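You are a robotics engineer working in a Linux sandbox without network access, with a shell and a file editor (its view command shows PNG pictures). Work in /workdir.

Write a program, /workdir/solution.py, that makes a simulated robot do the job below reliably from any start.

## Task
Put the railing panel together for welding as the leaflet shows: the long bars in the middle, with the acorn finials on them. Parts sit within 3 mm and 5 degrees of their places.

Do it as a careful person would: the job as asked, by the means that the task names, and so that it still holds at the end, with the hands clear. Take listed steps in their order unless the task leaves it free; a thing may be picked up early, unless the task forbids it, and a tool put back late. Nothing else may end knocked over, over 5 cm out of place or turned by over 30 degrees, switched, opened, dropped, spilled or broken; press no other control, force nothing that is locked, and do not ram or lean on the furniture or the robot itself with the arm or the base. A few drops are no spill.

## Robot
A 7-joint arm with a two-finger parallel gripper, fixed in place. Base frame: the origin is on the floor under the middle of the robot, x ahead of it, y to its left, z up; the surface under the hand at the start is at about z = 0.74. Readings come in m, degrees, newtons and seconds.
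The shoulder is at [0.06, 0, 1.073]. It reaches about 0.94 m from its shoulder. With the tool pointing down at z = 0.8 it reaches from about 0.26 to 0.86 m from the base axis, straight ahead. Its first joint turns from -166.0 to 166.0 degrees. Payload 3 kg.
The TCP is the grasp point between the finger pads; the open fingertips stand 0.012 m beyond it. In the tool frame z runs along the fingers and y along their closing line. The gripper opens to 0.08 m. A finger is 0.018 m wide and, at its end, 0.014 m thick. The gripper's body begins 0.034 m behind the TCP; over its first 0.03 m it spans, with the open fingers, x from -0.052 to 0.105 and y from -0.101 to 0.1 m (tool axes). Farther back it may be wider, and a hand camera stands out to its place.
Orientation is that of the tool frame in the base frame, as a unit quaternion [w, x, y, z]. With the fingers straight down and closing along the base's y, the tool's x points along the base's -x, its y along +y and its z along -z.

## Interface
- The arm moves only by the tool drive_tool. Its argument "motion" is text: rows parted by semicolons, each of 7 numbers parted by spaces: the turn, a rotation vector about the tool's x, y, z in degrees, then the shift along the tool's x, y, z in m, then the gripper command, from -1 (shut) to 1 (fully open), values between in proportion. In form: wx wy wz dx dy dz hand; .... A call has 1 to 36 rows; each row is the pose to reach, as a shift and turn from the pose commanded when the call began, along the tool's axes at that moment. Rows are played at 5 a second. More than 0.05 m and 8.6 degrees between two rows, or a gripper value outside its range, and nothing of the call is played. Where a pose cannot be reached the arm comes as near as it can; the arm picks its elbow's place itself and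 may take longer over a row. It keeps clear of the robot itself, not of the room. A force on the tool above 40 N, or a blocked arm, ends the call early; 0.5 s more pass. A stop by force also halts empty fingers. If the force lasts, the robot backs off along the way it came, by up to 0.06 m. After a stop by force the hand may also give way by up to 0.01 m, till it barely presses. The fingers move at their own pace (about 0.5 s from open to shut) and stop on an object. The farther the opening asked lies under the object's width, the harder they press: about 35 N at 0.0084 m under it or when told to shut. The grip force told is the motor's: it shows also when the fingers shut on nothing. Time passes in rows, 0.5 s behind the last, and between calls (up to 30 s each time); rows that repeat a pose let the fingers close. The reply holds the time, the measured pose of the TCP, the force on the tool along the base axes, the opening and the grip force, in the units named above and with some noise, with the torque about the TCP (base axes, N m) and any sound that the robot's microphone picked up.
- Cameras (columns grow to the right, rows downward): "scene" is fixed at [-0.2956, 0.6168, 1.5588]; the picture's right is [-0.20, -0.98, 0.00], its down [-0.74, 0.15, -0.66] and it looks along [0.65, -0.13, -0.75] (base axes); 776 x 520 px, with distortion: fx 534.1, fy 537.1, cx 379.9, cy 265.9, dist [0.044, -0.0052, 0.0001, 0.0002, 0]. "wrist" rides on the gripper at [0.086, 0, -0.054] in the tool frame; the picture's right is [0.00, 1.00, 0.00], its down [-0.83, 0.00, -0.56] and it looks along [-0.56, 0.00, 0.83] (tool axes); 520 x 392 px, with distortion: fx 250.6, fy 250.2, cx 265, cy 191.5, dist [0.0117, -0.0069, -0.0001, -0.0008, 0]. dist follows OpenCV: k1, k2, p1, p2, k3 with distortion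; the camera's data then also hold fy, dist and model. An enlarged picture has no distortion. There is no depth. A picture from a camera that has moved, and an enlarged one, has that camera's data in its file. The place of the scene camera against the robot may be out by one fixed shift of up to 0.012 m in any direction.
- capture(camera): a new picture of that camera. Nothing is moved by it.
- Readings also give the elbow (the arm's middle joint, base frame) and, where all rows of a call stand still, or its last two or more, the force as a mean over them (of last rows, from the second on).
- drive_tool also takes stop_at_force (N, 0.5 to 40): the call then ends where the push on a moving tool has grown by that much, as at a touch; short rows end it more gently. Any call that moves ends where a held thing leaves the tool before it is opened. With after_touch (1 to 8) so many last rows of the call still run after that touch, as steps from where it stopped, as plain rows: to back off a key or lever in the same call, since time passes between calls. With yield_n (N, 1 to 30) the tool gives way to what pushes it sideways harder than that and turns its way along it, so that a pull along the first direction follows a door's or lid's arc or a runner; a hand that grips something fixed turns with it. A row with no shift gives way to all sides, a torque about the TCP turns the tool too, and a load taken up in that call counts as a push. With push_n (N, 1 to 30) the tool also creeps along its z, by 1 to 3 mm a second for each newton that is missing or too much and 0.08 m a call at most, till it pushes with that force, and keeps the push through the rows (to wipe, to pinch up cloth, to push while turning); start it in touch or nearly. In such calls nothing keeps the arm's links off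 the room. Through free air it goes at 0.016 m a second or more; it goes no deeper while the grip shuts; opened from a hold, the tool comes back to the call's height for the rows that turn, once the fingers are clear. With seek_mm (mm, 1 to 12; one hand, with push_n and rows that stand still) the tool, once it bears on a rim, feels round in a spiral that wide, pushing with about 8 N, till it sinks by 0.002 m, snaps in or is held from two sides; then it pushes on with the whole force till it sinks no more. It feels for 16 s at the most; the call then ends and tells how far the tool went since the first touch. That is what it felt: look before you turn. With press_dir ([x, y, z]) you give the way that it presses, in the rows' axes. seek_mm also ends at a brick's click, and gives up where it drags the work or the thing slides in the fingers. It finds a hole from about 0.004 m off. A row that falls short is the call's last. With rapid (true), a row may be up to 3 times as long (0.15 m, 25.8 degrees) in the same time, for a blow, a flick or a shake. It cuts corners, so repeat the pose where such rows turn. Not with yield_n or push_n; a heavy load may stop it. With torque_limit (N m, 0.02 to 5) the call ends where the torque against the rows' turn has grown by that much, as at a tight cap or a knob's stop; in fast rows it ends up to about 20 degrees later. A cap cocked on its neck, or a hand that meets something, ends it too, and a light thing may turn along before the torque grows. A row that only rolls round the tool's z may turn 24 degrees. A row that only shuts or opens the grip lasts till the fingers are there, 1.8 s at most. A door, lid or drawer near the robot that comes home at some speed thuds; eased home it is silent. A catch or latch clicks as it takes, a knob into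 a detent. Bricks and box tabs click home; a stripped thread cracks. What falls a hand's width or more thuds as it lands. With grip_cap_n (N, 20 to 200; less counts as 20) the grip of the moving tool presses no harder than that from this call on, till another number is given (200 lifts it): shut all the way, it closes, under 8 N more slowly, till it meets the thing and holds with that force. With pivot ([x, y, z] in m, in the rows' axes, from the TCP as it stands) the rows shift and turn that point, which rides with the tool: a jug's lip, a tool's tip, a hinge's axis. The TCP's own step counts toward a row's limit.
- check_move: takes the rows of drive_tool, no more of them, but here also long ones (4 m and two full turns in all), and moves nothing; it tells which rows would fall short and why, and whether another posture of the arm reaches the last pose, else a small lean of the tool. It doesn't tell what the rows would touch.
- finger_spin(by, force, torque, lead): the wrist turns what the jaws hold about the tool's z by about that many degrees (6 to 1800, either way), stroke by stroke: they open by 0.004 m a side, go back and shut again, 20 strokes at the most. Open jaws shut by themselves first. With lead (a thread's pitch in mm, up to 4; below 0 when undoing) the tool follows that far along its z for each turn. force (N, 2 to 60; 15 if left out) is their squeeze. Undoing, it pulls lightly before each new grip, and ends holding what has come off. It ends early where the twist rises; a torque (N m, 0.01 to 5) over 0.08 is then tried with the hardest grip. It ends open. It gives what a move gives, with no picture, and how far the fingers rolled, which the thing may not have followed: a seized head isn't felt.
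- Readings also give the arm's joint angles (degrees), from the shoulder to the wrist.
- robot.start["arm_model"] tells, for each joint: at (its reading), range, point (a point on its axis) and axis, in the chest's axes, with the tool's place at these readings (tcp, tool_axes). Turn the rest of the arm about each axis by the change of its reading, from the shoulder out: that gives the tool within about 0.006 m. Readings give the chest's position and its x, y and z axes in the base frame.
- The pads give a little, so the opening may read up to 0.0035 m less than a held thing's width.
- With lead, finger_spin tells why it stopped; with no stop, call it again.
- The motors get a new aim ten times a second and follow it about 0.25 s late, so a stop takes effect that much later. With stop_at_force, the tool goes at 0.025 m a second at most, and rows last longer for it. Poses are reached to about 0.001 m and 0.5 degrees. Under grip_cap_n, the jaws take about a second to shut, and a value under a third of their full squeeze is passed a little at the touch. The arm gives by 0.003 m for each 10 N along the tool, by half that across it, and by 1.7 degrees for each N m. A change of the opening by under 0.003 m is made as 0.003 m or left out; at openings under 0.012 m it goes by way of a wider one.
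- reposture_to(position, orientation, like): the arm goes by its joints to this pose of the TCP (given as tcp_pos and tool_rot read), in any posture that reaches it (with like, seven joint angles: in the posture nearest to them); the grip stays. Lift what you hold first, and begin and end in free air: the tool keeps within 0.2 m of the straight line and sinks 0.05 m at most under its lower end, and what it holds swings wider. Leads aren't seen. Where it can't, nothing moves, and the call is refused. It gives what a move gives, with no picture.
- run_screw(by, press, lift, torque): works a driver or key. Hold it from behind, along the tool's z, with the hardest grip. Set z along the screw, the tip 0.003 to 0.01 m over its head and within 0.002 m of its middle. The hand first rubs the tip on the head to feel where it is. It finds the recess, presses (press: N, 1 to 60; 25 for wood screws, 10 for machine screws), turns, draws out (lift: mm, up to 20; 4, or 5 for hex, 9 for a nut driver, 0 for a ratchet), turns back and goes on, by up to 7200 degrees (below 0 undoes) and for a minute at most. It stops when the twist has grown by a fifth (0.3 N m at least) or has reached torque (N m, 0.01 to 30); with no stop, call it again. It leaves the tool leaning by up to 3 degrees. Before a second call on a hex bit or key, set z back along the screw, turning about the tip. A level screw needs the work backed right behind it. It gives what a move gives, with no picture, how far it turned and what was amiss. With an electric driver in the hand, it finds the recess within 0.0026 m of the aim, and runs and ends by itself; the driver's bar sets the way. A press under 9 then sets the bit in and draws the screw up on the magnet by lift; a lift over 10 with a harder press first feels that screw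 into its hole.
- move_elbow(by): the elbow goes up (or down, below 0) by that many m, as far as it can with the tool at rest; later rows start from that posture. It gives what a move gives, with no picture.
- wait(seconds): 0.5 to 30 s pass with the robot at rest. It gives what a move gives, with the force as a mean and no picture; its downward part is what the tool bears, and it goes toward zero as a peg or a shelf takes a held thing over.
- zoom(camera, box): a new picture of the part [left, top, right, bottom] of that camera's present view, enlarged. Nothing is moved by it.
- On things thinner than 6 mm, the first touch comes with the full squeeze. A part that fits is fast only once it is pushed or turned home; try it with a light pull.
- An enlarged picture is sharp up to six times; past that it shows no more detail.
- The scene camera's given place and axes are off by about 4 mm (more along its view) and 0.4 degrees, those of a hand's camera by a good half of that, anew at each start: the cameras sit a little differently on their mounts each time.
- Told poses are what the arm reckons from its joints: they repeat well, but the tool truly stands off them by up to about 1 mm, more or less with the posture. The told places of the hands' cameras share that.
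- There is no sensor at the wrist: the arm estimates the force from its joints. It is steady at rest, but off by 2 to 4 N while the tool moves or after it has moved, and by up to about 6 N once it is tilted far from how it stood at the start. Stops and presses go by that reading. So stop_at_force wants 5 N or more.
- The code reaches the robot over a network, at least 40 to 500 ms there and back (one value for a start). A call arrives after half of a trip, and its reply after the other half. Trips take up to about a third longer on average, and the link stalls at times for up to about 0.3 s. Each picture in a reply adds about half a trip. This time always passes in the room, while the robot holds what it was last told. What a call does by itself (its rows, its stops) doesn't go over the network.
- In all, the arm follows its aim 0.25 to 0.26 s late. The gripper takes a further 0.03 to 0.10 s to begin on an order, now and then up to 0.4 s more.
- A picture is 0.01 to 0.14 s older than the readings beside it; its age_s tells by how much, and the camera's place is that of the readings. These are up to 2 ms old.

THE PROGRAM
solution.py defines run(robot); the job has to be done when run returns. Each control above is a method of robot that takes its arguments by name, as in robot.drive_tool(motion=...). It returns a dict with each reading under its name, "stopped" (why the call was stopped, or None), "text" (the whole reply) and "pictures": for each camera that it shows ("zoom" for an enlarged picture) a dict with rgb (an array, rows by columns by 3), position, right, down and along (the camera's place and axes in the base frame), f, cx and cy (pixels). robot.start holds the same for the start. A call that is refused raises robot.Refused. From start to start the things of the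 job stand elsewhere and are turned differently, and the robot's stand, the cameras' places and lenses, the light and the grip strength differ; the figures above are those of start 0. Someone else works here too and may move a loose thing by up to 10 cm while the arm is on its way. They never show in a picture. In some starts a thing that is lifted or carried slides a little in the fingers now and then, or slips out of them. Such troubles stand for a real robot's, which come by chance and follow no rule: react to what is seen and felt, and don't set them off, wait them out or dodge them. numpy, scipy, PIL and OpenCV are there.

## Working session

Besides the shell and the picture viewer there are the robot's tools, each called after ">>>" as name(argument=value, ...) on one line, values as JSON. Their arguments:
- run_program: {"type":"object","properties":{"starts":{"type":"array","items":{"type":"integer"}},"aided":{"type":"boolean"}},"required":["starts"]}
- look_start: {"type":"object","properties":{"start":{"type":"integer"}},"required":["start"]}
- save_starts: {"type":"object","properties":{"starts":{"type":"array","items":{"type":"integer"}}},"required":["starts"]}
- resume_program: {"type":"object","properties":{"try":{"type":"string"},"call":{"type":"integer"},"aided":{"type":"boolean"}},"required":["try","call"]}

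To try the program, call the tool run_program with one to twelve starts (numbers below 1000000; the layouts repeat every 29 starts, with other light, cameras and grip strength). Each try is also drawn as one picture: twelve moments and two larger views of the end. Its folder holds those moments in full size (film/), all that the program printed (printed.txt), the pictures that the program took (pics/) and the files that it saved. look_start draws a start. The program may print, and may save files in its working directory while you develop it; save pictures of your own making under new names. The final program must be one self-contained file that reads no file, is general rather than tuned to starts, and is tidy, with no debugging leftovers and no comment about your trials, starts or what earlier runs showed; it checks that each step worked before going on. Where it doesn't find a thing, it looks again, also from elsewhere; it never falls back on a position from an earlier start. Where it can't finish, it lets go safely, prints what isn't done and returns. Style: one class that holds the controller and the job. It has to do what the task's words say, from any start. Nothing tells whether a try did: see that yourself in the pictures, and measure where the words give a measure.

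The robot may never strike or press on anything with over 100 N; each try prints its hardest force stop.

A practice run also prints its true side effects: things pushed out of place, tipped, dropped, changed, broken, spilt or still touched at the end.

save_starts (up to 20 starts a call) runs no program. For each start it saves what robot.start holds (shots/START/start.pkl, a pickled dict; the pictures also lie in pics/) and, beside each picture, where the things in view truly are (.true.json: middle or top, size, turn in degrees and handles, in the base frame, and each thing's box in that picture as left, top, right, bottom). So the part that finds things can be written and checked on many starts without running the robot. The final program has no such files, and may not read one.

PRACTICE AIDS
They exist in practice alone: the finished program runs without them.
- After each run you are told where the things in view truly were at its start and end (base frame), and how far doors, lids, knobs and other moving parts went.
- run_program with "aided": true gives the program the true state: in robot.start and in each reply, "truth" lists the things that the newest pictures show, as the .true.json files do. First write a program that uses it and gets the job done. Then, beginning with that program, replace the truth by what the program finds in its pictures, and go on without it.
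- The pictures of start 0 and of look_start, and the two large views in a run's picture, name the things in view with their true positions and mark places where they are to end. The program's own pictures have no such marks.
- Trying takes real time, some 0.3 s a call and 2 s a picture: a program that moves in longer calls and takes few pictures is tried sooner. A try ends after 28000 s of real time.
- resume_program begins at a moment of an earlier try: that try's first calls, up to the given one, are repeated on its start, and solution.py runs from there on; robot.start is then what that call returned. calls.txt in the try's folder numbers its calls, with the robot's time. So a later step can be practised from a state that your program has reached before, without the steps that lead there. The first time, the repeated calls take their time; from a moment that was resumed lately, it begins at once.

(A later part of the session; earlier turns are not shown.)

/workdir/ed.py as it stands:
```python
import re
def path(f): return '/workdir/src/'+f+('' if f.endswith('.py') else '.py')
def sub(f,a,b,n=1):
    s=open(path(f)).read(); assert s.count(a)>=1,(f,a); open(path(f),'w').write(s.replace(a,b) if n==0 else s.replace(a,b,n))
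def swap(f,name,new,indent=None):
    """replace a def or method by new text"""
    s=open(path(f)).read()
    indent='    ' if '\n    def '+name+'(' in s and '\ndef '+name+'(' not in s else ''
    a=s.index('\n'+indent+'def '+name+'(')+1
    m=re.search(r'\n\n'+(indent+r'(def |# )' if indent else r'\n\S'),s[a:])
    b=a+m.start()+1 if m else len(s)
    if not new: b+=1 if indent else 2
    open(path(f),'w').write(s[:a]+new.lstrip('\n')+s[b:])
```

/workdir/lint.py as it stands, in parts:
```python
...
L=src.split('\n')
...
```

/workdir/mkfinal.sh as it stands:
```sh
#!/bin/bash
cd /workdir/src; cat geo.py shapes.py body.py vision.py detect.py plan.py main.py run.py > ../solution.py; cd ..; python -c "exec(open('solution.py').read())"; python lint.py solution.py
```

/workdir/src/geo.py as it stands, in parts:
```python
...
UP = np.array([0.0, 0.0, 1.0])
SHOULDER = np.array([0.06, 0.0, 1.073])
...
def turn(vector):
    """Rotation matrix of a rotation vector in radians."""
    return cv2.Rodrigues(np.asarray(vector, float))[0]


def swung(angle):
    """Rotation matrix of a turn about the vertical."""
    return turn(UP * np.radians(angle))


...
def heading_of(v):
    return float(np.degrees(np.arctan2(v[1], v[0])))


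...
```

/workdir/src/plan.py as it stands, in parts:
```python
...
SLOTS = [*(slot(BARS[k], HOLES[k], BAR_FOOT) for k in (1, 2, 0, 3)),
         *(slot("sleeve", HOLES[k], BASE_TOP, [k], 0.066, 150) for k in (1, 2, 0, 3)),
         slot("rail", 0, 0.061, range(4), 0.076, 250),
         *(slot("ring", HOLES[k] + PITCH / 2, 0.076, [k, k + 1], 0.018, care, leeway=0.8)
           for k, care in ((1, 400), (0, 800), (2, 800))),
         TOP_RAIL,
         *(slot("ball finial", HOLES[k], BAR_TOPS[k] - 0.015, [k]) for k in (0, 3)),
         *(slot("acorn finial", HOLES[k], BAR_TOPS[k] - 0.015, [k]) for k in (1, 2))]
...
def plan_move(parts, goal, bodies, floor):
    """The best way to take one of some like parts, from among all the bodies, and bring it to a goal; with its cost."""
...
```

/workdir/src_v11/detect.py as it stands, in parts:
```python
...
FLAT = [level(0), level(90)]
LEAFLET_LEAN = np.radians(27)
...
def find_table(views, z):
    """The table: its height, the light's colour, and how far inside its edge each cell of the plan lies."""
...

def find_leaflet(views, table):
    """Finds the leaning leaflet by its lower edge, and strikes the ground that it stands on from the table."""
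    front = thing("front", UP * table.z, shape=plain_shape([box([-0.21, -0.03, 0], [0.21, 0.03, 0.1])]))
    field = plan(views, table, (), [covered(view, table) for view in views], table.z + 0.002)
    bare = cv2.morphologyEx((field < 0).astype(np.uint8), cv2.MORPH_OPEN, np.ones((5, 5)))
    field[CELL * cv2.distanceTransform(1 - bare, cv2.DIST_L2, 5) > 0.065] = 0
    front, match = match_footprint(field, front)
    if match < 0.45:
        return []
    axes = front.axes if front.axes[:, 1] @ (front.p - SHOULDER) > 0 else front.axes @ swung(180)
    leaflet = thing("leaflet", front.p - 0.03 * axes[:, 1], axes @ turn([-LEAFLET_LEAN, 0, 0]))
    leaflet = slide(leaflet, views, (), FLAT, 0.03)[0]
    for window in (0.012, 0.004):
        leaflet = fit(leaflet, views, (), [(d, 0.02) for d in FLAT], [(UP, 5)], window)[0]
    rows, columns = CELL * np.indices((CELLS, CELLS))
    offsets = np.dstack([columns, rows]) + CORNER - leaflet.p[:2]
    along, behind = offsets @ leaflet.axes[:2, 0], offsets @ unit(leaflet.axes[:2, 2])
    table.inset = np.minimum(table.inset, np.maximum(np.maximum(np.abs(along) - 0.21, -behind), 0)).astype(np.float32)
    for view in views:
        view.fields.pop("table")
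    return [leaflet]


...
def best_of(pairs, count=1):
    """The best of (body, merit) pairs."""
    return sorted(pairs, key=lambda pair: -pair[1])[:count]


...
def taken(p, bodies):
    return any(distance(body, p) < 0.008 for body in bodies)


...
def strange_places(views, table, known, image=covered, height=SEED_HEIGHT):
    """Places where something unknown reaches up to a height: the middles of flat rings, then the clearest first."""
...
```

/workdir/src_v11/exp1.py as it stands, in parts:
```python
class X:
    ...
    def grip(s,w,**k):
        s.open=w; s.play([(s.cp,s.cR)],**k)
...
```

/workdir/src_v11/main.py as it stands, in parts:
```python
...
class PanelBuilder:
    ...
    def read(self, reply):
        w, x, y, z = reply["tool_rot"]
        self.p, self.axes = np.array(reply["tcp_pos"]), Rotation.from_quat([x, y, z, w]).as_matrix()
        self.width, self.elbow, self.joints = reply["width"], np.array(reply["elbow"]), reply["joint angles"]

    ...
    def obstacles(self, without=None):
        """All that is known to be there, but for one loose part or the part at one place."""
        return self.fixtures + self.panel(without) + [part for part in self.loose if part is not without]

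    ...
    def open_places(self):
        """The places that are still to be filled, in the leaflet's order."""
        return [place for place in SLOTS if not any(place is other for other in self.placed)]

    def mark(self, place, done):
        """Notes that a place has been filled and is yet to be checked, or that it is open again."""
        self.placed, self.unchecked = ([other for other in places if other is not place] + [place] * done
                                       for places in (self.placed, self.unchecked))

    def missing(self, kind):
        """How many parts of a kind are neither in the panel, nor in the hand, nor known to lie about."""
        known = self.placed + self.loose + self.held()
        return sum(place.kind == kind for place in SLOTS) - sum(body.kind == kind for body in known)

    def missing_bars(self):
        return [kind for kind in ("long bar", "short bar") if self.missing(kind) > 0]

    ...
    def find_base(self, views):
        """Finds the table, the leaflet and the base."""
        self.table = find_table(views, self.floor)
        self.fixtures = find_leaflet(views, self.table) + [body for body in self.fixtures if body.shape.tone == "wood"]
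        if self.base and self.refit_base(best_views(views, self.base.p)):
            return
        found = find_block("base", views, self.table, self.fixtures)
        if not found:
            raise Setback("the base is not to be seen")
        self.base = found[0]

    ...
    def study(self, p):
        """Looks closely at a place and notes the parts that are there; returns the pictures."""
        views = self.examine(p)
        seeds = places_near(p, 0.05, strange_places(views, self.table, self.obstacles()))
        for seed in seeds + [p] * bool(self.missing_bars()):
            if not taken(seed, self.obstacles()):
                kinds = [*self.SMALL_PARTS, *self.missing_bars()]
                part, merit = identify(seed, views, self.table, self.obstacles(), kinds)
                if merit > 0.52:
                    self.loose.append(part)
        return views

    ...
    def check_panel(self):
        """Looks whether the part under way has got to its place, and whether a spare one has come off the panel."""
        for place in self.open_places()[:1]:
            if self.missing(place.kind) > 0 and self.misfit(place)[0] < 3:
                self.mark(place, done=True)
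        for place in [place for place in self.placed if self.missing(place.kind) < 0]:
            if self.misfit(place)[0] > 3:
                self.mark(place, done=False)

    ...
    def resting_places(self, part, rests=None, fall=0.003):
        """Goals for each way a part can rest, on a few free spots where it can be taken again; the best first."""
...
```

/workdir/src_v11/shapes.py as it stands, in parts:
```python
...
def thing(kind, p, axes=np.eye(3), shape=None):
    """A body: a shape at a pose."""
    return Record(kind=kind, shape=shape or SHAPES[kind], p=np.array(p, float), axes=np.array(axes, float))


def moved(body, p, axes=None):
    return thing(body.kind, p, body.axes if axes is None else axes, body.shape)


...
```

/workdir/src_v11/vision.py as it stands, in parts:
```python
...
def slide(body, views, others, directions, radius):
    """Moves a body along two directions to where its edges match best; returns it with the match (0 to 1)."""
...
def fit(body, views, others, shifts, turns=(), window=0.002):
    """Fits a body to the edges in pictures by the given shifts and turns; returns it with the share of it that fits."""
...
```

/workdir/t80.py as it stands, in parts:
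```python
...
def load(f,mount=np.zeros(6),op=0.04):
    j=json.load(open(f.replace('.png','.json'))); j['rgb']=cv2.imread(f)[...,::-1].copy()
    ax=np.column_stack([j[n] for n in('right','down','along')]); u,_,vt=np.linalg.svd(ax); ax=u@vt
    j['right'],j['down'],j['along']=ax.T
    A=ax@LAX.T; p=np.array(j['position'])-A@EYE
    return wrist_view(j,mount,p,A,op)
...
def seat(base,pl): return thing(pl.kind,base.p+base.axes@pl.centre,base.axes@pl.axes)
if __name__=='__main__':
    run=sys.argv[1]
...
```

```bash
cd /workdir; cat > t97.py <<'E'
import sys,glob,json,os,pickle
exec(open('t80.py').read().replace('final_a','final_b').split("if __name__")[0])
np.set_printoptions(precision=1,suppress=True,linewidth=200)
groups,mount,bp,ba=pickle.load(open('v/g_038_start256.pkl','rb'))
mf=S.match_footprint;ft=S.fit;sl=S.slide
def m(*a,**k):
    r=mf(*a,**k);print('  match',r[0].p*1e3,round(heading_of(r[0].axes[:,0])),round(r[1],2));return r
def f(*a,**k):
    r=ft(*a,**k);print('  fit',r[0].p*1e3,round(heading_of(r[0].axes[:,0]),1),round(r[1],2));return r
S.match_footprint=m;S.fit=f
for gi in (6,7,8):
  g=groups[gi]
  for op in (0.03,0.036):
    views=[load(f_,mount,op=op) for f_,_ in g]
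    print(g[0][1],op,[os.path.basename(x)[:3] for x,_ in g])
    table=find_table(views,bp[2]);L=find_leaflet(views,table)
    base=thing('base',bp,ba);known=L+[base]+[seat(base,p) for p in SLOTS[:10]]
    print([(p[:2]*1e3).round().tolist() for p in strange_places(views,table,known) if p[0]>.68 and p[1]<.1])
g=groups[7];cv2.imwrite('v/t97.png',np.vstack([np.hstack([cv2.imread(x) for x,_ in g[k:k+4]]) for k in (0,4)]))
for n in (604,609,613,617,621,625):
    j=json.load(open(f'runs/038_start256/pics/{n}_zoom.png'.replace('.png','.json')))
    ax=np.column_stack([j[k] for k in('right','down','along')]);d=ax@[(260-j['cx'])/j['f'],(196-j['cy'])/j['f'],1];e=np.array(j['position'])
    print(n,(e+d*(0.755-e[2])/d[2])*1e3)
E
python3 t97.py
```

```text
995.7 0.03 ['556', '558', '560', '562', '564', '566', '568']
  match [ 765.  -132.   739.8] 93 0.69
  fit [ 734.7 -134.1  739.8] -86.0 0.9
  fit [ 734.8 -134.1  739.8] -86.0 0.9
[[696.0, -240.0], [699.0, -420.0], [708.0, -222.0]]
995.7 0.036 ['556', '558', '560', '562', '564', '566', '568']
  match [ 765.  -132.   739.8] 93 0.69
  fit [ 734.7 -134.1  739.8] -86.0 0.9
  fit [ 734.7 -134.1  739.8] -86.0 0.9
[[696.0, -240.0], [699.0, -420.0], [708.0, -222.0]]
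1055.9 0.03 ['586', '588', '590', '592', '595', '597', '599', '601']
  match [ 762.  -135.   739.8] 93 0.68
  fit [ 733.5 -134.5  739.8] -85.9 0.54
  fit [ 733.6 -134.4  739.8] -85.9 0.54
[[693.0, -237.0], [726.0, -447.0], [705.0, -447.0], [714.0, -243.0], [687.0, -258.0], [747.0, -450.0]]
1055.9 0.036 ['586', '588', '590', '592', '595', '597', '599', '601']
  match [ 762.  -135.   739.8] 93 0.67
  fit [ 733.6 -134.4  739.8] -85.9 0.56
  fit [ 733.5 -134.3  739.8] -85.9 0.57
[[693.0, -237.0], [726.0, -447.0], [705.0, -447.0], [714.0, -243.0], [687.0, -258.0], [747.0, -450.0]]
1290.3 0.03 ['674', '676', '678', '680', '683', '685', '687', '689']
  match [ 765.  -135.   739.8] 93 0.68
  fit [ 735.2 -134.3  739.8] -85.9 0.81
  fit [ 735.2 -134.3  739.8] -85.9 0.81
[[726.0, -450.0], [696.0, -240.0], [744.0, -456.0], [705.0, -444.0], [717.0, -237.0]]
1290.3 0.036 ['674', '676', '678', '680', '683', '685', '687', '689']
  match [ 765.  -135.   739.8] 93 0.68
  fit [ 735.3 -134.3  739.8] -85.9 0.83
  fit [ 735.3 -134.3  739.8] -85.9 0.83
[[726.0, -450.0], [696.0, -240.0], [744.0, -456.0], [705.0, -444.0], [717.0, -237.0]]
604 [726.   57.9 755. ]
609 [728.5 -12.  755. ]
613 [731.6 -41.7 755. ]
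617 [ 737.5 -143.4  755. ]
621 [ 740.4 -209.9  755. ]
625 [ 743.4 -270.3  755. ]
```

```bash
cd /workdir; python3 - <<'E'
from ed import *
sub('detect','''def find_leaflet(views, table):
    """Finds the leaning leaflet by its lower edge, and strikes the ground that it stands on from the table."""
''','''def find_leaflet(views, table, before):
    """Finds the leaning leaflet where it was or by its lower edge, and strikes the ground behind it from the table."""
    def fitted(guess, window):
        return fit(guess, views, (), [(d, 0.02) for d in FLAT], [(UP, 5)], window)

''')
sub('detect','''    if match < 0.45:
        return []
    axes = front.axes if front.axes[:, 1] @ (front.p - SHOULDER) > 0 else front.axes @ swung(180)
    leaflet = thing("leaflet", front.p - 0.03 * axes[:, 1], axes @ turn([-LEAFLET_LEAN, 0, 0]))
    leaflet = slide(leaflet, views, (), FLAT, 0.03)[0]
    for window in (0.012, 0.004):
        leaflet = fit(leaflet, views, (), [(d, 0.02) for d in FLAT], [(UP, 5)], window)[0]
''','''    guesses = [(old, fitted(old, 0.004)[1] + 0.05) for old in before if old.kind == "leaflet"]
    if match >= 0.45:
        axes = front.axes if front.axes[:, 1] @ (front.p - SHOULDER) > 0 else front.axes @ swung(180)
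        leaflet = thing("leaflet", front.p - 0.03 * axes[:, 1], axes @ turn([-LEAFLET_LEAN, 0, 0]))
        guesses.append(fitted(fitted(slide(leaflet, views, (), FLAT, 0.03)[0], 0.012)[0], 0.004))
    if not guesses:
        return []
    leaflet = fitted(best_of(guesses)[0][0], 0.004)[0]
''')
sub('main','''        self.fixtures = find_leaflet(views, self.table) + [body for body in self.fixtures if body.shape.tone == "wood"]
''','''        wooden = [body for body in self.fixtures if body.shape.tone == "wood"]
        self.fixtures = find_leaflet(views, self.table, self.fixtures) + wooden
''')
sub('main','''    def mark(self, place, done):
''','''    def exposed_places(self):
        """The places filled since the last rail went on; only their parts can come off again."""
        return list(itertools.takewhile(lambda place: place.kind != "rail", reversed(self.placed)))

    def mark(self, place, done):
''')
sub('main','''        for place in [place for place in self.placed if self.missing(place.kind) < 0]:
''','''        for place in [place for place in self.exposed_places() if self.missing(place.kind) < 0]:
''')
sub('main','''        for seed in seeds + [p] * bool(self.missing_bars()):
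            if not taken(seed, self.obstacles()):
                kinds = [*self.SMALL_PARTS, *self.missing_bars()]
''','''        possible = {place.kind for place in self.open_places() + self.exposed_places()}
        for seed in seeds + [p] * bool(self.missing_bars()):
            if not taken(seed, self.obstacles()):
                kinds = [kind for kind in self.SMALL_PARTS if kind in possible] + self.missing_bars()
''')
E
./mkfinal.sh; cat > t98.py <<'E'
import sys,glob,json,os,pickle
exec(open('t80.py').read().replace('final_a','solution').split("if __name__")[0].replace("find_leaflet(views,table)","find_leaflet(views,table,[])"))
np.set_printoptions(precision=1,suppress=True,linewidth=200)
groups,mount,bp,ba=pickle.load(open('v/g_038_start256.pkl','rb'))
ft=S.fit;sh=[]
def f(*a,**k):
    r=ft(*a,**k);sh.append((round(r[0].p[0]*1e3,1),round(r[1],2)));return r
S.fit=f;L=[]
rng=np.random.default_rng(0)
for gi in (0,3,7,7,7,7,8):
    g=groups[gi];sh.clear()
    views=[load(f_,mount+rng.normal(0,.0003,6),op=.03) for f_,_ in g]
    table=find_table(views,bp[2]+rng.normal(0,.0003));L=find_leaflet(views,table,L)
    print(g[0][1],L[0].p*1e3,sh)
# a leaflet that has been moved is found anew
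print(find_leaflet(views,table:=find_table(views,bp[2]),[moved(L[0],L[0].p+[.03,.05,0])])[0].p*1e3)
B=object.__new__(PanelBuilder);B.floor=bp[2];B.base=thing('base',bp,ba);B.placed=SLOTS[:10];B.table=table;B.load=None;B.unchecked=[]
ring=thing('ring',[.695,-.238,.75]);B.fixtures=L;B.loose=[ring,thing('rail',[.488,-.216,.7474],swung(-2)),thing('ball finial',[.634,-.09,.7635])]
print([p.kind for p in B.exposed_places()])
for goal in B.resting_places(ring)[:12]:
    c,m=plan_move([ring],goal,B.obstacles(),B.floor);print(goal.body.axes[2,2].round(1),round(c,1),m and m.grip.p*1e3)
E
python3 t98.py; cat t81.py
```

```text
unused method __init__
unused run
twice []
unread fields ['slopes', 'offsets', 'weights', 'spans']
120 0
125 0
130 0
140 0
2074 lines
4.5 [ 735.1 -134.8  740.3] [(np.float64(735.1), 0.65), (np.float64(735.1), 0.65), (np.float64(735.1), 0.65)]
602.2 [ 733.3 -134.2  740.3] [(np.float64(733.3), 0.5), (np.float64(737.1), 0.35), (np.float64(736.7), 0.36), (np.float64(733.3), 0.5)]
1055.9 [ 733.6 -134.8  740.3] [(np.float64(733.6), 0.55), (np.float64(733.7), 0.52), (np.float64(733.7), 0.52), (np.float64(733.6), 0.55)]
1055.9 [ 733.6 -134.6  740.3] [(np.float64(733.6), 0.51), (np.float64(733.7), 0.5), (np.float64(733.6), 0.51), (np.float64(733.6), 0.51)]
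1055.9 [ 734.  -134.4  740.3] [(np.float64(734.0), 0.58), (np.float64(749.9), 0.46), (np.float64(749.9), 0.47), (np.float64(734.0), 0.58)]
1055.9 [ 733.6 -134.1  740.3] [(np.float64(733.6), 0.59), (np.float64(733.7), 0.59), (np.float64(733.6), 0.59), (np.float64(733.6), 0.59)]
1290.3 [ 735.3 -133.7  740.3] [(np.float64(735.3), 0.8), (np.float64(735.3), 0.8), (np.float64(735.3), 0.8), (np.float64(735.3), 0.8)]
[ 735.5 -133.8  739.8]
['ring']
0.0 15.2 [-3.  0. 13.]
0.0 15.2 [-3.  0. 13.]
0.0 15.7 [-3.  0. 13.]
0.0 16.0 [-3.  0. 13.]
0.0 16.0 [-3.  0. 13.]
0.0 15.7 [-3.  0. 13.]
0.0 inf None
0.0 inf None
1.0 2.6 [0. 0. 8.]
0.0 15.2 [-3.  0. 13.]
0.0 15.2 [-3.  0. 13.]
0.0 15.0 [-3.  0. 13.]
import sys
from t80 import *
from multiprocessing import Pool
def one(run):
    try:
        fs,mount,base,share=setup(run)
        views=[load(f,mount) for f in fs[-2:]]
        panel=[seat(base,pl) for pl in SLOTS]
        b,sh=fit(base,views,panel,[(d,0.001) for d in FLAT]+[(UP,0.0007)],[(UP,0.12)],0.003)
        out=f'{run}: base {np.round((b.p-base.p)@base.axes*1000,1)[:2]} {sh:.2f}'
        for k in [12]+list(range(13,17)):
            cov=[base]+[x for i,x in enumerate(panel) if i!=k]
            g=slide(panel[k],views,cov,FLAT,0.005)[0]
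            q,sh=fit(g,views,cov,[(d,0.002) for d in FLAT]+[(UP,0.001)],[(UP,1)] if k<13 else [])
            if sh>0.4: out+=f' | {k} {np.round((q.p-panel[k].p-(b.p-base.p))@base.axes*1000,1)[:2]} {sh:.2f}'
        return out
    except Exception as e: return f'{run}: {e!r}'
runs=sorted(os.path.basename(r) for p in sys.argv[1:] for r in glob.glob(f'runs/{p}*') if os.path.isdir(r+'/pics'))
with Pool(4) as P:
    for o in P.imap(one,runs): print(o,flush=True)
```

```bash
cd /workdir; cp solution.py final_c.py; cp -r src src_v12; diff final_b.py final_c.py; for s in 205 213 215 219 222 224 226 257 230 285; do ls -d runs/*_start$s 2>/dev/null; done; python3 - <<'E'
import solution as S, numpy as np, types
B=object.__new__(S.PanelBuilder);B.unchecked=[]
for n in range(18):
    B.placed=S.SLOTS[:n];possible={p.kind for p in B.open_places()+B.exposed_places()}
    print(n,len(B.exposed_places()),[k for k in B.SMALL_PARTS if k in possible])
E
```

```text
671,672c671,675
< def find_leaflet(views, table):
<     """Finds the leaning leaflet by its lower edge, and strikes the ground that it stands on from the table."""
---
> def find_leaflet(views, table, before):
>     """Finds the leaning leaflet where it was or by its lower edge, and strikes the ground behind it from the table."""
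>     def fitted(guess, window):
>         return fit(guess, views, (), [(d, 0.02) for d in FLAT], [(UP, 5)], window)
> 
678c681,686
<     if match < 0.45:
---
>     guesses = [(old, fitted(old, 0.004)[1] + 0.05) for old in before if old.kind == "leaflet"]
>     if match >= 0.45:
>         axes = front.axes if front.axes[:, 1] @ (front.p - SHOULDER) > 0 else front.axes @ swung(180)
>         leaflet = thing("leaflet", front.p - 0.03 * axes[:, 1], axes @ turn([-LEAFLET_LEAN, 0, 0]))
>         guesses.append(fitted(fitted(slide(leaflet, views, (), FLAT, 0.03)[0], 0.012)[0], 0.004))
>     if not guesses:
680,684c688
<     axes = front.axes if front.axes[:, 1] @ (front.p - SHOULDER) > 0 else front.axes @ swung(180)
<     leaflet = thing("leaflet", front.p - 0.03 * axes[:, 1], axes @ turn([-LEAFLET_LEAN, 0, 0]))
<     leaflet = slide(leaflet, views, (), FLAT, 0.03)[0]
<     for window in (0.012, 0.004):
<         leaflet = fit(leaflet, views, (), [(d, 0.02) for d in FLAT], [(UP, 5)], window)[0]
---
>     leaflet = fitted(best_of(guesses)[0][0], 0.004)[0]
1473a1478,1481
>     def exposed_places(self):
>         """The places filled since the last rail went on; only their parts can come off again."""
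>         return list(itertools.takewhile(lambda place: place.kind != "rail", reversed(self.placed)))
> 
1532c1540,1541
<         self.fixtures = find_leaflet(views, self.table) + [body for body in self.fixtures if body.shape.tone == "wood"]
---
>         wooden = [body for body in self.fixtures if body.shape.tone == "wood"]
>         self.fixtures = find_leaflet(views, self.table, self.fixtures) + wooden
1596a1606
>         possible = {place.kind for place in self.open_places() + self.exposed_places()}
1599c1609
<                 kinds = [*self.SMALL_PARTS, *self.missing_bars()]
---
>                 kinds = [kind for kind in self.SMALL_PARTS if kind in possible] + self.missing_bars()
1654c1664
<         for place in [place for place in self.placed if self.missing(place.kind) < 0]:
---
>         for place in [place for place in self.exposed_places() if self.missing(place.kind) < 0]:
0 0 ['sleeve', 'ring', 'ball finial', 'acorn finial']
1 1 ['sleeve', 'ring', 'ball finial', 'acorn finial']
2 2 ['sleeve', 'ring', 'ball finial', 'acorn finial']
3 3 ['sleeve', 'ring', 'ball finial', 'acorn finial']
4 4 ['sleeve', 'ring', 'ball finial', 'acorn finial']
5 5 ['sleeve', 'ring', 'ball finial', 'acorn finial']
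6 6 ['sleeve', 'ring', 'ball finial', 'acorn finial']
7 7 ['sleeve', 'ring', 'ball finial', 'acorn finial']
8 8 ['sleeve', 'ring', 'ball finial', 'acorn finial']
9 0 ['ring', 'ball finial', 'acorn finial']
10 1 ['ring', 'ball finial', 'acorn finial']
11 2 ['ring', 'ball finial', 'acorn finial']
12 3 ['ring', 'ball finial', 'acorn finial']
13 0 ['ball finial', 'acorn finial']
14 1 ['ball finial', 'acorn finial']
15 2 ['ball finial', 'acorn finial']
16 3 ['ball finial', 'acorn finial']
17 4 ['ball finial', 'acorn finial']
```

>>> run_program(starts=[285,205,213,215,219,222])

```text
start 285: the program ran to its end; ended at 1337 s after 601 calls; force stops 0; side effects: none; picture: runs/039_start285/film.png
truly, at the start (base frame, m): railing base middle [0.445, -0.019, 0.758], turned -152.0 degrees; short round bar middle [0.435, 0.305, 0.82], turned -90.0 degrees; spacer sleeve middle [0.641, 0.212, 0.752], turned 66.0 degrees; ball finial middle [0.732, 0.247, 0.763], turned -126.0 degrees; long round bar middle [0.585, 0.305, 0.834], turned -90.0 degrees; spacer sleeve middle [0.457, 0.138, 0.752], turned -8.0 degrees; acorn finial middle [0.64, 0.097, 0.764], turned 55.0 degrees; long round bar middle [0.485, 0.305, 0.834], turned -90.0 degrees; spacer sleeve middle [0.53, 0.193, 0.752], turned -180.0 degrees; acorn finial middle [0.675, 0.02, 0.764], turned -60.0 degrees; short round bar middle [0.535, 0.305, 0.82], turned -90.0 degrees; spacer sleeve middle [0.373, 0.327, 0.752], turned 162.0 degrees; ball finial middle [0.634, -0.09, 0.763], turned 129.0 degrees; drilled rail middle [0.488, -0.216, 0.747], turned -2.0 degrees; drilled rail middle [0.488, -0.306, 0.747], turned 173.0 degrees; tube ring middle [0.664, -0.264, 0.764], turned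 122.0 degrees
truly, at the end (base frame, m): railing base middle [0.445, -0.019, 0.758], turned -152.0 degrees; short round bar middle [0.533, 0.027, 0.824], turned -109.0 degrees; spacer sleeve middle [0.533, 0.027, 0.788], turned -42.0 degrees; ball finial middle [0.533, 0.027, 0.909], turned -95.0 degrees; long round bar middle [0.474, -0.004, 0.838], turned -123.0 degrees; spacer sleeve middle [0.474, -0.004, 0.788], turned -95.0 degrees; acorn finial middle [0.474, -0.003, 0.938], turned 52.0 degrees; long round bar middle [0.416, -0.034, 0.839], turned -122.0 degrees; spacer sleeve middle [0.415, -0.035, 0.788], turned 149.0 degrees; acorn finial middle [0.416, -0.034, 0.938], turned -62.0 degrees; short round bar middle [0.357, -0.065, 0.824], turned -95.0 degrees; spacer sleeve middle [0.358, -0.065, 0.788], turned -51.0 degrees; ball finial middle [0.357, -0.065, 0.909], turned -176.0 degrees; drilled rail middle [0.445, -0.019, 0.872], turned 28.0 degrees; drilled rail middle [0.445, -0.019, 0.808], turned -152.0 degrees; tube ring middle [0.444, -0.019, 0.84], turned 28.0 degrees
Setback: the rail is not where it was.
Setback: the hand has no room to set the ball finial in.
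Setback: the hand has no room to set the ball finial in.

start 205: the program ran to its end; ended at 1071 s after 511 calls; force stops 0; side effects: none; picture: runs/039_start205/film.png
truly, at the start (base frame, m): railing base middle [0.589, 0.244, 0.758], turned 63.0 degrees; short round bar middle [0.198, 0.488, 0.82], turned -45.0 degrees; spacer sleeve middle [0.381, 0.255, 0.752], turned 3.0 degrees; ball finial middle [0.502, 0.533, 0.763], turned -77.0 degrees; long round bar middle [0.304, 0.594, 0.834], turned -45.0 degrees; spacer sleeve middle [0.411, 0.637, 0.752], turned -20.0 degrees; acorn finial middle [0.369, 0.566, 0.764], turned -51.0 degrees; long round bar middle [0.233, 0.523, 0.834], turned -45.0 degrees; spacer sleeve middle [0.302, 0.476, 0.752], turned -166.0 degrees; acorn finial middle [0.558, 0.631, 0.764], turned 142.0 degrees; short round bar middle [0.269, 0.559, 0.82], turned -45.0 degrees; spacer sleeve middle [0.457, 0.03, 0.752], turned 69.0 degrees; ball finial middle [0.444, 0.421, 0.763], turned -138.0 degrees; drilled rail middle [0.658, 0.118, 0.747], turned 44.0 degrees; drilled rail middle [0.665, 0.035, 0.747], turned 48.0 degrees; tube ring middle [0.811, -0.14, 0.764], turned 137.0 degrees
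truly, at the end (base frame, m): railing base middle [0.589, 0.245, 0.758], turned 63.0 degrees; short round bar middle [0.635, 0.332, 0.825], turned -26.0 degrees; spacer sleeve middle [0.544, 0.156, 0.788], turned -58.0 degrees; ball finial middle [0.543, 0.157, 0.909], turned -60.0 degrees; long round bar middle [0.604, 0.274, 0.838], turned -39.0 degrees; spacer sleeve middle [0.604, 0.274, 0.788], turned -15.0 degrees; acorn finial middle [0.574, 0.215, 0.938], turned -63.0 degrees; long round bar middle [0.574, 0.215, 0.838], turned -56.0 degrees; spacer sleeve middle [0.634, 0.333, 0.788], turned -30.0 degrees; acorn finial middle [0.605, 0.274, 0.938], turned -21.0 degrees; short round bar middle [0.544, 0.156, 0.824], turned -107.0 degrees; spacer sleeve middle [0.574, 0.214, 0.788], turned 83.0 degrees; ball finial middle [0.634, 0.333, 0.909], turned -121.0 degrees; drilled rail middle [0.588, 0.244, 0.808], turned 63.0 degrees; drilled rail middle [0.588, 0.244, 0.872], turned 63.0 degrees; tube ring middle [0.589, 0.243, 0.84], turned 62.0 degrees

start 213: the program ran to its end; ended at 1164 s after 580 calls; force stops 0; side effects: none; picture: runs/039_start213/film.png
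truly, at the start (base frame, m): railing base middle [0.455, 0.326, 0.758], turned -133.0 degrees; short round bar middle [0.092, 0.665, 0.82], turned -45.0 degrees; spacer sleeve middle [0.002, 0.567, 0.752], turned -87.0 degrees; ball finial middle [0.497, 0.523, 0.763], turned 146.0 degrees; long round bar middle [0.198, 0.771, 0.834], turned -45.0 degrees; spacer sleeve middle [0.168, 0.54, 0.752], turned 146.0 degrees; acorn finial middle [0.344, 0.677, 0.764], turned -151.0 degrees; long round bar middle [0.127, 0.7, 0.834], turned -45.0 degrees; spacer sleeve middle [0.217, 0.513, 0.752], turned -102.0 degrees; acorn finial middle [0.238, 0.701, 0.764], turned -70.0 degrees; short round bar middle [0.163, 0.735, 0.82], turned -45.0 degrees; spacer sleeve middle [0.103, 0.563, 0.752], turned -151.0 degrees; ball finial middle [0.386, 0.602, 0.763], turned 71.0 degrees; drilled rail middle [0.627, 0.306, 0.747], turned 40.0 degrees; drilled rail middle [0.856, 0.208, 0.747], turned 67.0 degrees; tube ring middle [0.457, 0.144, 0.764], turned 28.0 degrees
truly, at the end (base frame, m): railing base middle [0.455, 0.326, 0.758], turned -133.0 degrees; short round bar middle [0.523, 0.398, 0.824], turned -44.0 degrees; spacer sleeve middle [0.433, 0.302, 0.788], turned -40.0 degrees; ball finial middle [0.388, 0.254, 0.909], turned 147.0 degrees; long round bar middle [0.478, 0.35, 0.838], turned -43.0 degrees; spacer sleeve middle [0.388, 0.254, 0.788], turned -137.0 degrees; acorn finial middle [0.432, 0.303, 0.938], turned -149.0 degrees; long round bar middle [0.433, 0.302, 0.838], turned -43.0 degrees; spacer sleeve middle [0.478, 0.35, 0.788], turned -162.0 degrees; acorn finial middle [0.478, 0.351, 0.938], turned -68.0 degrees; short round bar middle [0.387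, 0.254, 0.824], turned -44.0 degrees; spacer sleeve middle [0.524, 0.398, 0.788], turned 73.0 degrees; ball finial middle [0.524, 0.399, 0.909], turned 73.0 degrees; drilled rail middle [0.455, 0.326, 0.808], turned 46.0 degrees; drilled rail middle [0.456, 0.326, 0.872], turned -133.0 degrees; tube ring middle [0.455, 0.325, 0.84], turned -133.0 degrees
Setback: the sleeve is not where it was.
Setback: the ring is not seen at its place.

start 215: the program ran to its end; ended at 1195 s after 576 calls; force stops 1, the hardest at 40 N; side effects: none; picture: runs/039_start215/film.png
truly, at the start (base frame, m): railing base middle [0.405, 0.382, 0.758], turned -54.0 degrees; short round bar middle [0.127, 0.559, 0.82], turned -45.0 degrees; spacer sleeve middle [0.243, 0.362, 0.752], turned 63.0 degrees; ball finial middle [0.292, 0.546, 0.763], turned -29.0 degrees; long round bar middle [0.233, 0.665, 0.834], turned -45.0 degrees; spacer sleeve middle [0.315, 0.756, 0.752], turned 92.0 degrees; acorn finial middle [0.38, 0.632, 0.764], turned -151.0 degrees; long round bar middle [0.163, 0.594, 0.834], turned -45.0 degrees; spacer sleeve middle [0.294, 0.274, 0.752], turned -139.0 degrees; acorn finial middle [0.453, 0.645, 0.764], turned 52.0 degrees; short round bar middle [0.198, 0.629, 0.82], turned -45.0 degrees; spacer sleeve middle [0.284, 0.331, 0.752], turned 109.0 degrees; ball finial middle [0.472, 0.531, 0.763], turned 35.0 degrees; drilled rail middle [0.761, 0.261, 0.747], turned -47.0 degrees; drilled rail middle [0.657, 0.129, 0.747], turned -130.0 degrees; tube ring middle [0.516, 0.164, 0.764], turned -108.0 degrees
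truly, at the end (base frame, m): railing base middle [0.405, 0.382, 0.758], turned -54.0 degrees; short round bar middle [0.463, 0.303, 0.824], turned -54.0 degrees; spacer sleeve middle [0.425, 0.355, 0.788], turned -17.0 degrees; ball finial middle [0.463, 0.302, 0.909], turned -23.0 degrees; long round bar middle [0.385, 0.409, 0.839], turned -38.0 degrees; spacer sleeve middle [0.346, 0.461, 0.788], turned -34.0 degrees; acorn finial middle [0.384, 0.409, 0.938], turned -156.0 degrees; long round bar middle [0.424, 0.356, 0.839], turned -40.0 degrees; spacer sleeve middle [0.463, 0.303, 0.788], turned 142.0 degrees; acorn finial middle [0.424, 0.357, 0.938], turned 55.0 degrees; short round bar middle [0.346, 0.462, 0.824], turned -53.0 degrees; spacer sleeve middle [0.385, 0.408, 0.788], turned -6.0 degrees; ball finial middle [0.346, 0.461, 0.909], turned 56.0 degrees; drilled rail middle [0.404, 0.383, 0.872], turned -54.0 degrees; drilled rail middle [0.404, 0.383, 0.808], turned -53.0 degrees; tube ring middle [0.404, 0.383, 0.84], turned -53.0 degrees
Setback: the ring slipped out of the fingers.
Setback: the ring slipped out of the fingers.
Setback: the acorn finial slipped out of the fingers.

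start 219: the program ran to its end; ended at 982 s after 514 calls; force stops 0; side effects: none; picture: runs/039_start219/film.png
truly, at the start (base frame, m): railing base middle [0.408, 0.399, 0.758], turned 125.0 degrees; short round bar middle [0.163, 0.665, 0.82], turned -45.0 degrees; spacer sleeve middle [0.415, 0.759, 0.752], turned -33.0 degrees; ball finial middle [0.306, 0.603, 0.763], turned 71.0 degrees; long round bar middle [0.269, 0.771, 0.834], turned -45.0 degrees; spacer sleeve middle [0.166, 0.842, 0.752], turned 49.0 degrees; acorn finial middle [0.595, 0.533, 0.764], turned -140.0 degrees; long round bar middle [0.198, 0.7, 0.834], turned -45.0 degrees; spacer sleeve middle [0.561, 0.477, 0.752], turned 87.0 degrees; acorn finial middle [0.341, 0.67, 0.764], turned -115.0 degrees; short round bar middle [0.233, 0.735, 0.82], turned -45.0 degrees; spacer sleeve middle [0.258, 0.57, 0.752], turned 101.0 degrees; ball finial middle [0.494, 0.596, 0.763], turned -108.0 degrees; drilled rail middle [0.568, 0.235, 0.747], turned 33.0 degrees; drilled rail middle [0.73, 0.264, 0.747], turned 55.0 degrees; tube ring middle [0.871, 0.194, 0.764], turned 170.0 degrees
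truly, at the end (base frame, m): railing base middle [0.408, 0.399, 0.758], turned 125.0 degrees; short round bar middle [0.465, 0.317, 0.824], turned -55.0 degrees; spacer sleeve middle [0.465, 0.318, 0.788], turned 152.0 degrees; ball finial middle [0.466, 0.318, 0.909], turned 92.0 degrees; long round bar middle [0.389, 0.426, 0.838], turned -42.0 degrees; spacer sleeve middle [0.351, 0.479, 0.788], turned -97.0 degrees; acorn finial middle [0.389, 0.426, 0.938], turned -150.0 degrees; long round bar middle [0.427, 0.372, 0.838], turned -40.0 degrees; spacer sleeve middle [0.389, 0.426, 0.788], turned 169.0 degrees; acorn finial middle [0.427, 0.372, 0.938], turned -109.0 degrees; short round bar middle [0.351, 0.479, 0.824], turned -55.0 degrees; spacer sleeve middle [0.427, 0.371, 0.788], turned -30.0 degrees; ball finial middle [0.351, 0.48, 0.909], turned -118.0 degrees; drilled rail middle [0.408, 0.399, 0.872], turned 125.0 degrees; drilled rail middle [0.408, 0.398, 0.808], turned 125.0 degrees; tube ring middle [0.446, 0.345, 0.84], turned 125.0 degrees
Setback: the ring is not where it was.

start 222: the program ran to its end; ended at 1360 s after 698 calls; force stops 0; side effects: none; picture: runs/039_start222/film.png
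truly, at the start (base frame, m): railing base middle [0.465, 0.286, 0.758], turned 154.0 degrees; short round bar middle [0.233, 0.523, 0.82], turned -45.0 degrees; spacer sleeve middle [0.392, 0.731, 0.752], turned -63.0 degrees; ball finial middle [0.636, 0.46, 0.763], turned -9.0 degrees; long round bar middle [0.339, 0.629, 0.834], turned -45.0 degrees; spacer sleeve middle [0.199, 0.427, 0.752], turned -57.0 degrees; acorn finial middle [0.608, 0.41, 0.764], turned 139.0 degrees; long round bar middle [0.269, 0.559, 0.834], turned -45.0 degrees; spacer sleeve middle [0.507, 0.693, 0.752], turned -36.0 degrees; acorn finial middle [0.457, 0.72, 0.764], turned 150.0 degrees; short round bar middle [0.304, 0.594, 0.82], turned -45.0 degrees; spacer sleeve middle [0.402, 0.642, 0.752], turned 26.0 degrees; ball finial middle [0.426, 0.583, 0.763], turned -150.0 degrees; drilled rail middle [0.74, 0.185, 0.747], turned 43.0 degrees; drilled rail middle [0.818, -0.059, 0.747], turned 45.0 degrees; tube ring middle [0.602, 0.012, 0.764], turned -137.0 degrees
truly, at the end (base frame, m): railing base middle [0.465, 0.286, 0.758], turned 154.0 degrees; short round bar middle [0.377, 0.329, 0.824], turned -24.0 degrees; spacer sleeve middle [0.436, 0.3, 0.788], turned 150.0 degrees; ball finial middle [0.554, 0.241, 0.909], turned -3.0 degrees; long round bar middle [0.436, 0.3, 0.838], turned -39.0 degrees; spacer sleeve middle [0.495, 0.271, 0.788], turned -158.0 degrees; acorn finial middle [0.495, 0.271, 0.938], turned 144.0 degrees; long round bar middle [0.495, 0.271, 0.838], turned -44.0 degrees; spacer sleeve middle [0.377, 0.329, 0.788], turned -121.0 degrees; acorn finial middle [0.436, 0.3, 0.938], turned 78.0 degrees; ball finial middle [0.377, 0.33, 0.909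], turned -147.0 degrees; drilled rail middle [0.466, 0.285, 0.808], turned -26.0 degrees; drilled rail middle [0.465, 0.286, 0.872], turned -26.0 degrees; tube ring middle [0.406, 0.316, 0.84], turned 153.0 degrees; tube ring middle [0.525, 0.258, 0.84], turned -27.0 degrees; tube ring middle [0.466, 0.285, 0.84], turned 154.0 degrees
Setback: the long bar slipped out of the fingers.
Setback: the sleeve slipped out of the fingers.
Setback: the rail slipped out of the fingers.
Setback: the ring slipped out of the fingers.
Setback: the ball finial is not where it was.
```

```bash
cd /workdir; cmp solution.py final_c.py && echo same; ls runs | tail -8
```

```text
same
038_start240
038_start256
039_start205
039_start213
039_start215
039_start219
039_start222
039_start285
```

>>> run_program(starts=[224,226,257,230])

```text
start 224: the program ran to its end; ended at 1088 s after 482 calls; force stops 0; side effects: none; picture: runs/040_start224/film.png
truly, at the start (base frame, m): railing base middle [0.504, 0.225, 0.758], turned -48.0 degrees; short round bar middle [0.198, 0.488, 0.82], turned -45.0 degrees; spacer sleeve middle [0.194, 0.577, 0.752], turned 169.0 degrees; ball finial middle [0.332, 0.561, 0.763], turned -80.0 degrees; long round bar middle [0.304, 0.594, 0.834], turned -45.0 degrees; spacer sleeve middle [0.526, 0.361, 0.752], turned 11.0 degrees; acorn finial middle [0.591, 0.348, 0.764], turned -147.0 degrees; long round bar middle [0.233, 0.523, 0.834], turned -45.0 degrees; spacer sleeve middle [0.223, 0.323, 0.752], turned -83.0 degrees; acorn finial middle [0.388, 0.59, 0.764], turned -95.0 degrees; short round bar middle [0.269, 0.559, 0.82], turned -45.0 degrees; spacer sleeve middle [0.362, 0.412, 0.752], turned -63.0 degrees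; ball finial middle [0.636, 0.295, 0.763], turned -179.0 degrees; drilled rail middle [0.5, 0.078, 0.747], turned -49.0 degrees; drilled rail middle [0.675, -0.133, 0.747], turned 117.0 degrees; tube ring middle [0.888, -0.093, 0.764], turned 9.0 degrees
truly, at the end (base frame, m): railing base middle [0.504, 0.225, 0.758], turned -48.0 degrees; short round bar middle [0.571, 0.152, 0.824], turned -47.0 degrees; spacer sleeve middle [0.438, 0.299, 0.788], turned 31.0 degrees; ball finial middle [0.571, 0.152, 0.909], turned -83.0 degrees; long round bar middle [0.482, 0.25, 0.838], turned -47.0 degrees; spacer sleeve middle [0.571, 0.152, 0.788], turned -51.0 degrees; acorn finial middle [0.482, 0.25, 0.938], turned -104.0 degrees; long round bar middle [0.527, 0.2, 0.839], turned -50.0 degrees; spacer sleeve middle [0.527, 0.201, 0.788], turned -97.0 degrees; acorn finial middle [0.527, 0.2, 0.938], turned -98.0 degrees; short round bar middle [0.438, 0.299, 0.824], turned -48.0 degrees; spacer sleeve middle [0.482, 0.25, 0.788], turned -82.0 degrees; ball finial middle [0.438, 0.298, 0.909], turned -107.0 degrees; drilled rail middle [0.505, 0.225, 0.808], turned 132.0 degrees; drilled rail middle [0.506, 0.225, 0.872], turned 132.0 degrees; tube ring middle [0.549, 0.177, 0.84], turned -48.0 degrees

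start 226: the program ran to its end; ended at 1138 s after 550 calls; force stops 0; side effects: none; picture: runs/040_start226/film.png
truly, at the start (base frame, m): railing base middle [0.485, 0.352, 0.758], turned 130.0 degrees; short round bar middle [0.127, 0.559, 0.82], turned -45.0 degrees; spacer sleeve middle [0.299, 0.481, 0.752], turned 89.0 degrees; ball finial middle [0.103, 0.65, 0.763], turned 23.0 degrees; long round bar middle [0.233, 0.665, 0.834], turned -45.0 degrees; spacer sleeve middle [0.262, 0.323, 0.752], turned 88.0 degrees; acorn finial middle [0.453, 0.541, 0.764], turned 21.0 degrees; long round bar middle [0.163, 0.594, 0.834], turned -45.0 degrees; spacer sleeve middle [0.388, 0.66, 0.752], turned 151.0 degrees; acorn finial middle [0.364, 0.613, 0.764], turned 9.0 degrees; short round bar middle [0.198, 0.629, 0.82], turned -45.0 degrees; spacer sleeve middle [0.171, 0.374, 0.752], turned 91.0 degrees; ball finial middle [0.627, 0.372, 0.763], turned -126.0 degrees; drilled rail middle [0.68, 0.217, 0.747], turned 42.0 degrees; drilled rail middle [0.508, 0.116, 0.747], turned 131.0 degrees; tube ring middle [0.85, 0.051, 0.764], turned -15.0 degrees
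truly, at the end (base frame, m): railing base middle [0.485, 0.353, 0.758], turned 130.0 degrees; short round bar middle [0.42, 0.428, 0.824], turned -50.0 degrees; spacer sleeve middle [0.464, 0.378, 0.788], turned 54.0 degrees; ball finial middle [0.549, 0.278, 0.909], turned 18.0 degrees; long round bar middle [0.463, 0.378, 0.838], turned -49.0 degrees; spacer sleeve middle [0.549, 0.277, 0.788], turned -6.0 degrees; acorn finial middle [0.464, 0.378, 0.938], turned 47.0 degrees; long round bar middle [0.506, 0.328, 0.838], turned -54.0 degrees; spacer sleeve middle [0.421, 0.428, 0.788], turned -168.0 degrees; acorn finial middle [0.506, 0.328, 0.938], turned 5.0 degrees; short round bar middle [0.549, 0.277, 0.824], turned -49.0 degrees; spacer sleeve middle [0.506, 0.327, 0.788], turned 55.0 degrees; ball finial middle [0.421, 0.428, 0.909], turned -101.0 degrees; drilled rail middle [0.485, 0.352, 0.872], turned 131.0 degrees; drilled rail middle [0.484, 0.353, 0.808], turned 131.0 degrees; tube ring middle [0.443, 0.402, 0.84], turned 131.0 degrees
Setback: the rail is not where it was.
Setback: the rail hangs askew in the fingers.

start 257: the program ran to its end; ended at 1099 s after 585 calls; force stops 0; side effects: none; picture: runs/040_start257/film.png
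truly, at the start (base frame, m): railing base middle [0.481, 0.36, 0.758], turned 35.0 degrees; short round bar middle [0.198, 0.629, 0.82], turned -45.0 degrees; spacer sleeve middle [0.41, 0.534, 0.752], turned -54.0 degrees; ball finial middle [0.32, 0.808, 0.763], turned -119.0 degrees; long round bar middle [0.304, 0.735, 0.834], turned -45.0 degrees; spacer sleeve middle [0.21, 0.53, 0.752], turned 29.0 degrees; acorn finial middle [0.393, 0.687, 0.764], turned -74.0 degrees; long round bar middle [0.233, 0.665, 0.834], turned -45.0 degrees; spacer sleeve middle [0.376, 0.461, 0.752], turned -65.0 degrees; acorn finial middle [0.492, 0.551, 0.764], turned 138.0 degrees; short round bar middle [0.269, 0.7, 0.82], turned -45.0 degrees; spacer sleeve middle [0.283, 0.496, 0.752], turned -148.0 degrees; ball finial middle [0.387, 0.762, 0.763], turned -93.0 degrees; drilled rail middle [0.637, 0.215, 0.747], turned 44.0 degrees; drilled rail middle [0.823, -0.018, 0.747], turned -174.0 degrees; tube ring middle [0.634, 0.096, 0.764], turned 153.0 degrees
truly, at the end (base frame, m): railing base middle [0.481, 0.36, 0.758], turned 35.0 degrees; spacer sleeve middle [0.508, 0.379, 0.788], turned -34.0 degrees; ball finial middle [0.562, 0.418, 0.909], turned -9.0 degrees; long round bar middle [0.508, 0.379, 0.838], turned -41.0 degrees; spacer sleeve middle [0.562, 0.417, 0.788], turned -176.0 degrees; acorn finial middle [0.508, 0.379, 0.938], turned -69.0 degrees; long round bar middle [0.454, 0.341, 0.838], turned -40.0 degrees; spacer sleeve middle [0.4, 0.303, 0.788], turned 2.0 degrees; acorn finial middle [0.454, 0.341, 0.938], turned 144.0 degrees; short round bar middle [0.562, 0.417, 0.824], turned -55.0 degrees; spacer sleeve middle [0.454, 0.341,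 0.788], turned -83.0 degrees; ball finial middle [0.4, 0.303, 0.909], turned 16.0 degrees; drilled rail middle [0.481, 0.36, 0.872], turned 36.0 degrees; drilled rail middle [0.481, 0.361, 0.808], turned -145.0 degrees; tube ring middle [0.536, 0.398, 0.84], turned -145.0 degrees; tube ring middle [0.428, 0.322, 0.84], turned -144.0 degrees
Setback: something new lies next to the rail.
Setback: the ring slipped out of the fingers.

start 230: the program ran to its end; ended at 1120 s after 515 calls; force stops 0; side effects: none; picture: runs/040_start230/film.png
truly, at the start (base frame, m): railing base middle [0.483, -0.152, 0.758], turned -85.0 degrees; short round bar middle [0.435, 0.255, 0.82], turned -90.0 degrees; spacer sleeve middle [0.345, 0.038, 0.752], turned 12.0 degrees; ball finial middle [0.732, 0.246, 0.763], turned 10.0 degrees; long round bar middle [0.585, 0.255, 0.834], turned -90.0 degrees; spacer sleeve middle [0.556, 0.036, 0.752], turned -119.0 degrees; acorn finial middle [0.683, 0.171, 0.764], turned -100.0 degrees; long round bar middle [0.485, 0.255, 0.834], turned -90.0 degrees; spacer sleeve middle [0.62, 0.341, 0.752], turned 150.0 degrees; acorn finial middle [0.57, 0.136, 0.764], turned 4.0 degrees; short round bar middle [0.535, 0.255, 0.82], turned -90.0 degrees; spacer sleeve middle [0.316, 0.146, 0.752], turned 55.0 degrees; ball finial middle [0.622, -0.103, 0.763], turned 28.0 degrees; drilled rail middle [0.462, -0.34, 0.747], turned 175.0 degrees; drilled rail middle [0.442, -0.422, 0.747], turned -3.0 degrees; tube ring middle [0.343, -0.092, 0.764], turned 116.0 degrees
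truly, at the end (base frame, m): railing base middle [0.483, -0.152, 0.758], turned -85.0 degrees; short round bar middle [0.475, -0.053, 0.824], turned -130.0 degrees; spacer sleeve middle [0.481, -0.119, 0.788], turned -43.0 degrees; ball finial middle [0.493, -0.251, 0.909], turned -29.0 degrees; long round bar middle [0.481, -0.119, 0.838], turned -130.0 degrees; spacer sleeve middle [0.475, -0.054, 0.788], turned -84.0 degrees; acorn finial middle [0.487, -0.185, 0.938], turned -95.0 degrees; long round bar middle [0.487, -0.185, 0.838], turned -143.0 degrees; spacer sleeve middle [0.492, -0.25, 0.788], turned 170.0 degrees; acorn finial middle [0.482, -0.119, 0.938], turned 9.0 degrees; short round bar middle [0.492, -0.251, 0.825], turned -132.0 degrees; spacer sleeve middle [0.487, -0.184, 0.788], turned 24.0 degrees; ball finial middle [0.475, -0.054, 0.909], turned 63.0 degrees; drilled rail middle [0.484, -0.151, 0.808], turned 95.0 degrees; drilled rail middle [0.484, -0.153, 0.872], turned -85.0 degrees; tube ring middle [0.479, -0.085, 0.84], turned -86.0 degrees
Setback: the long bar slipped out of the fingers.
```

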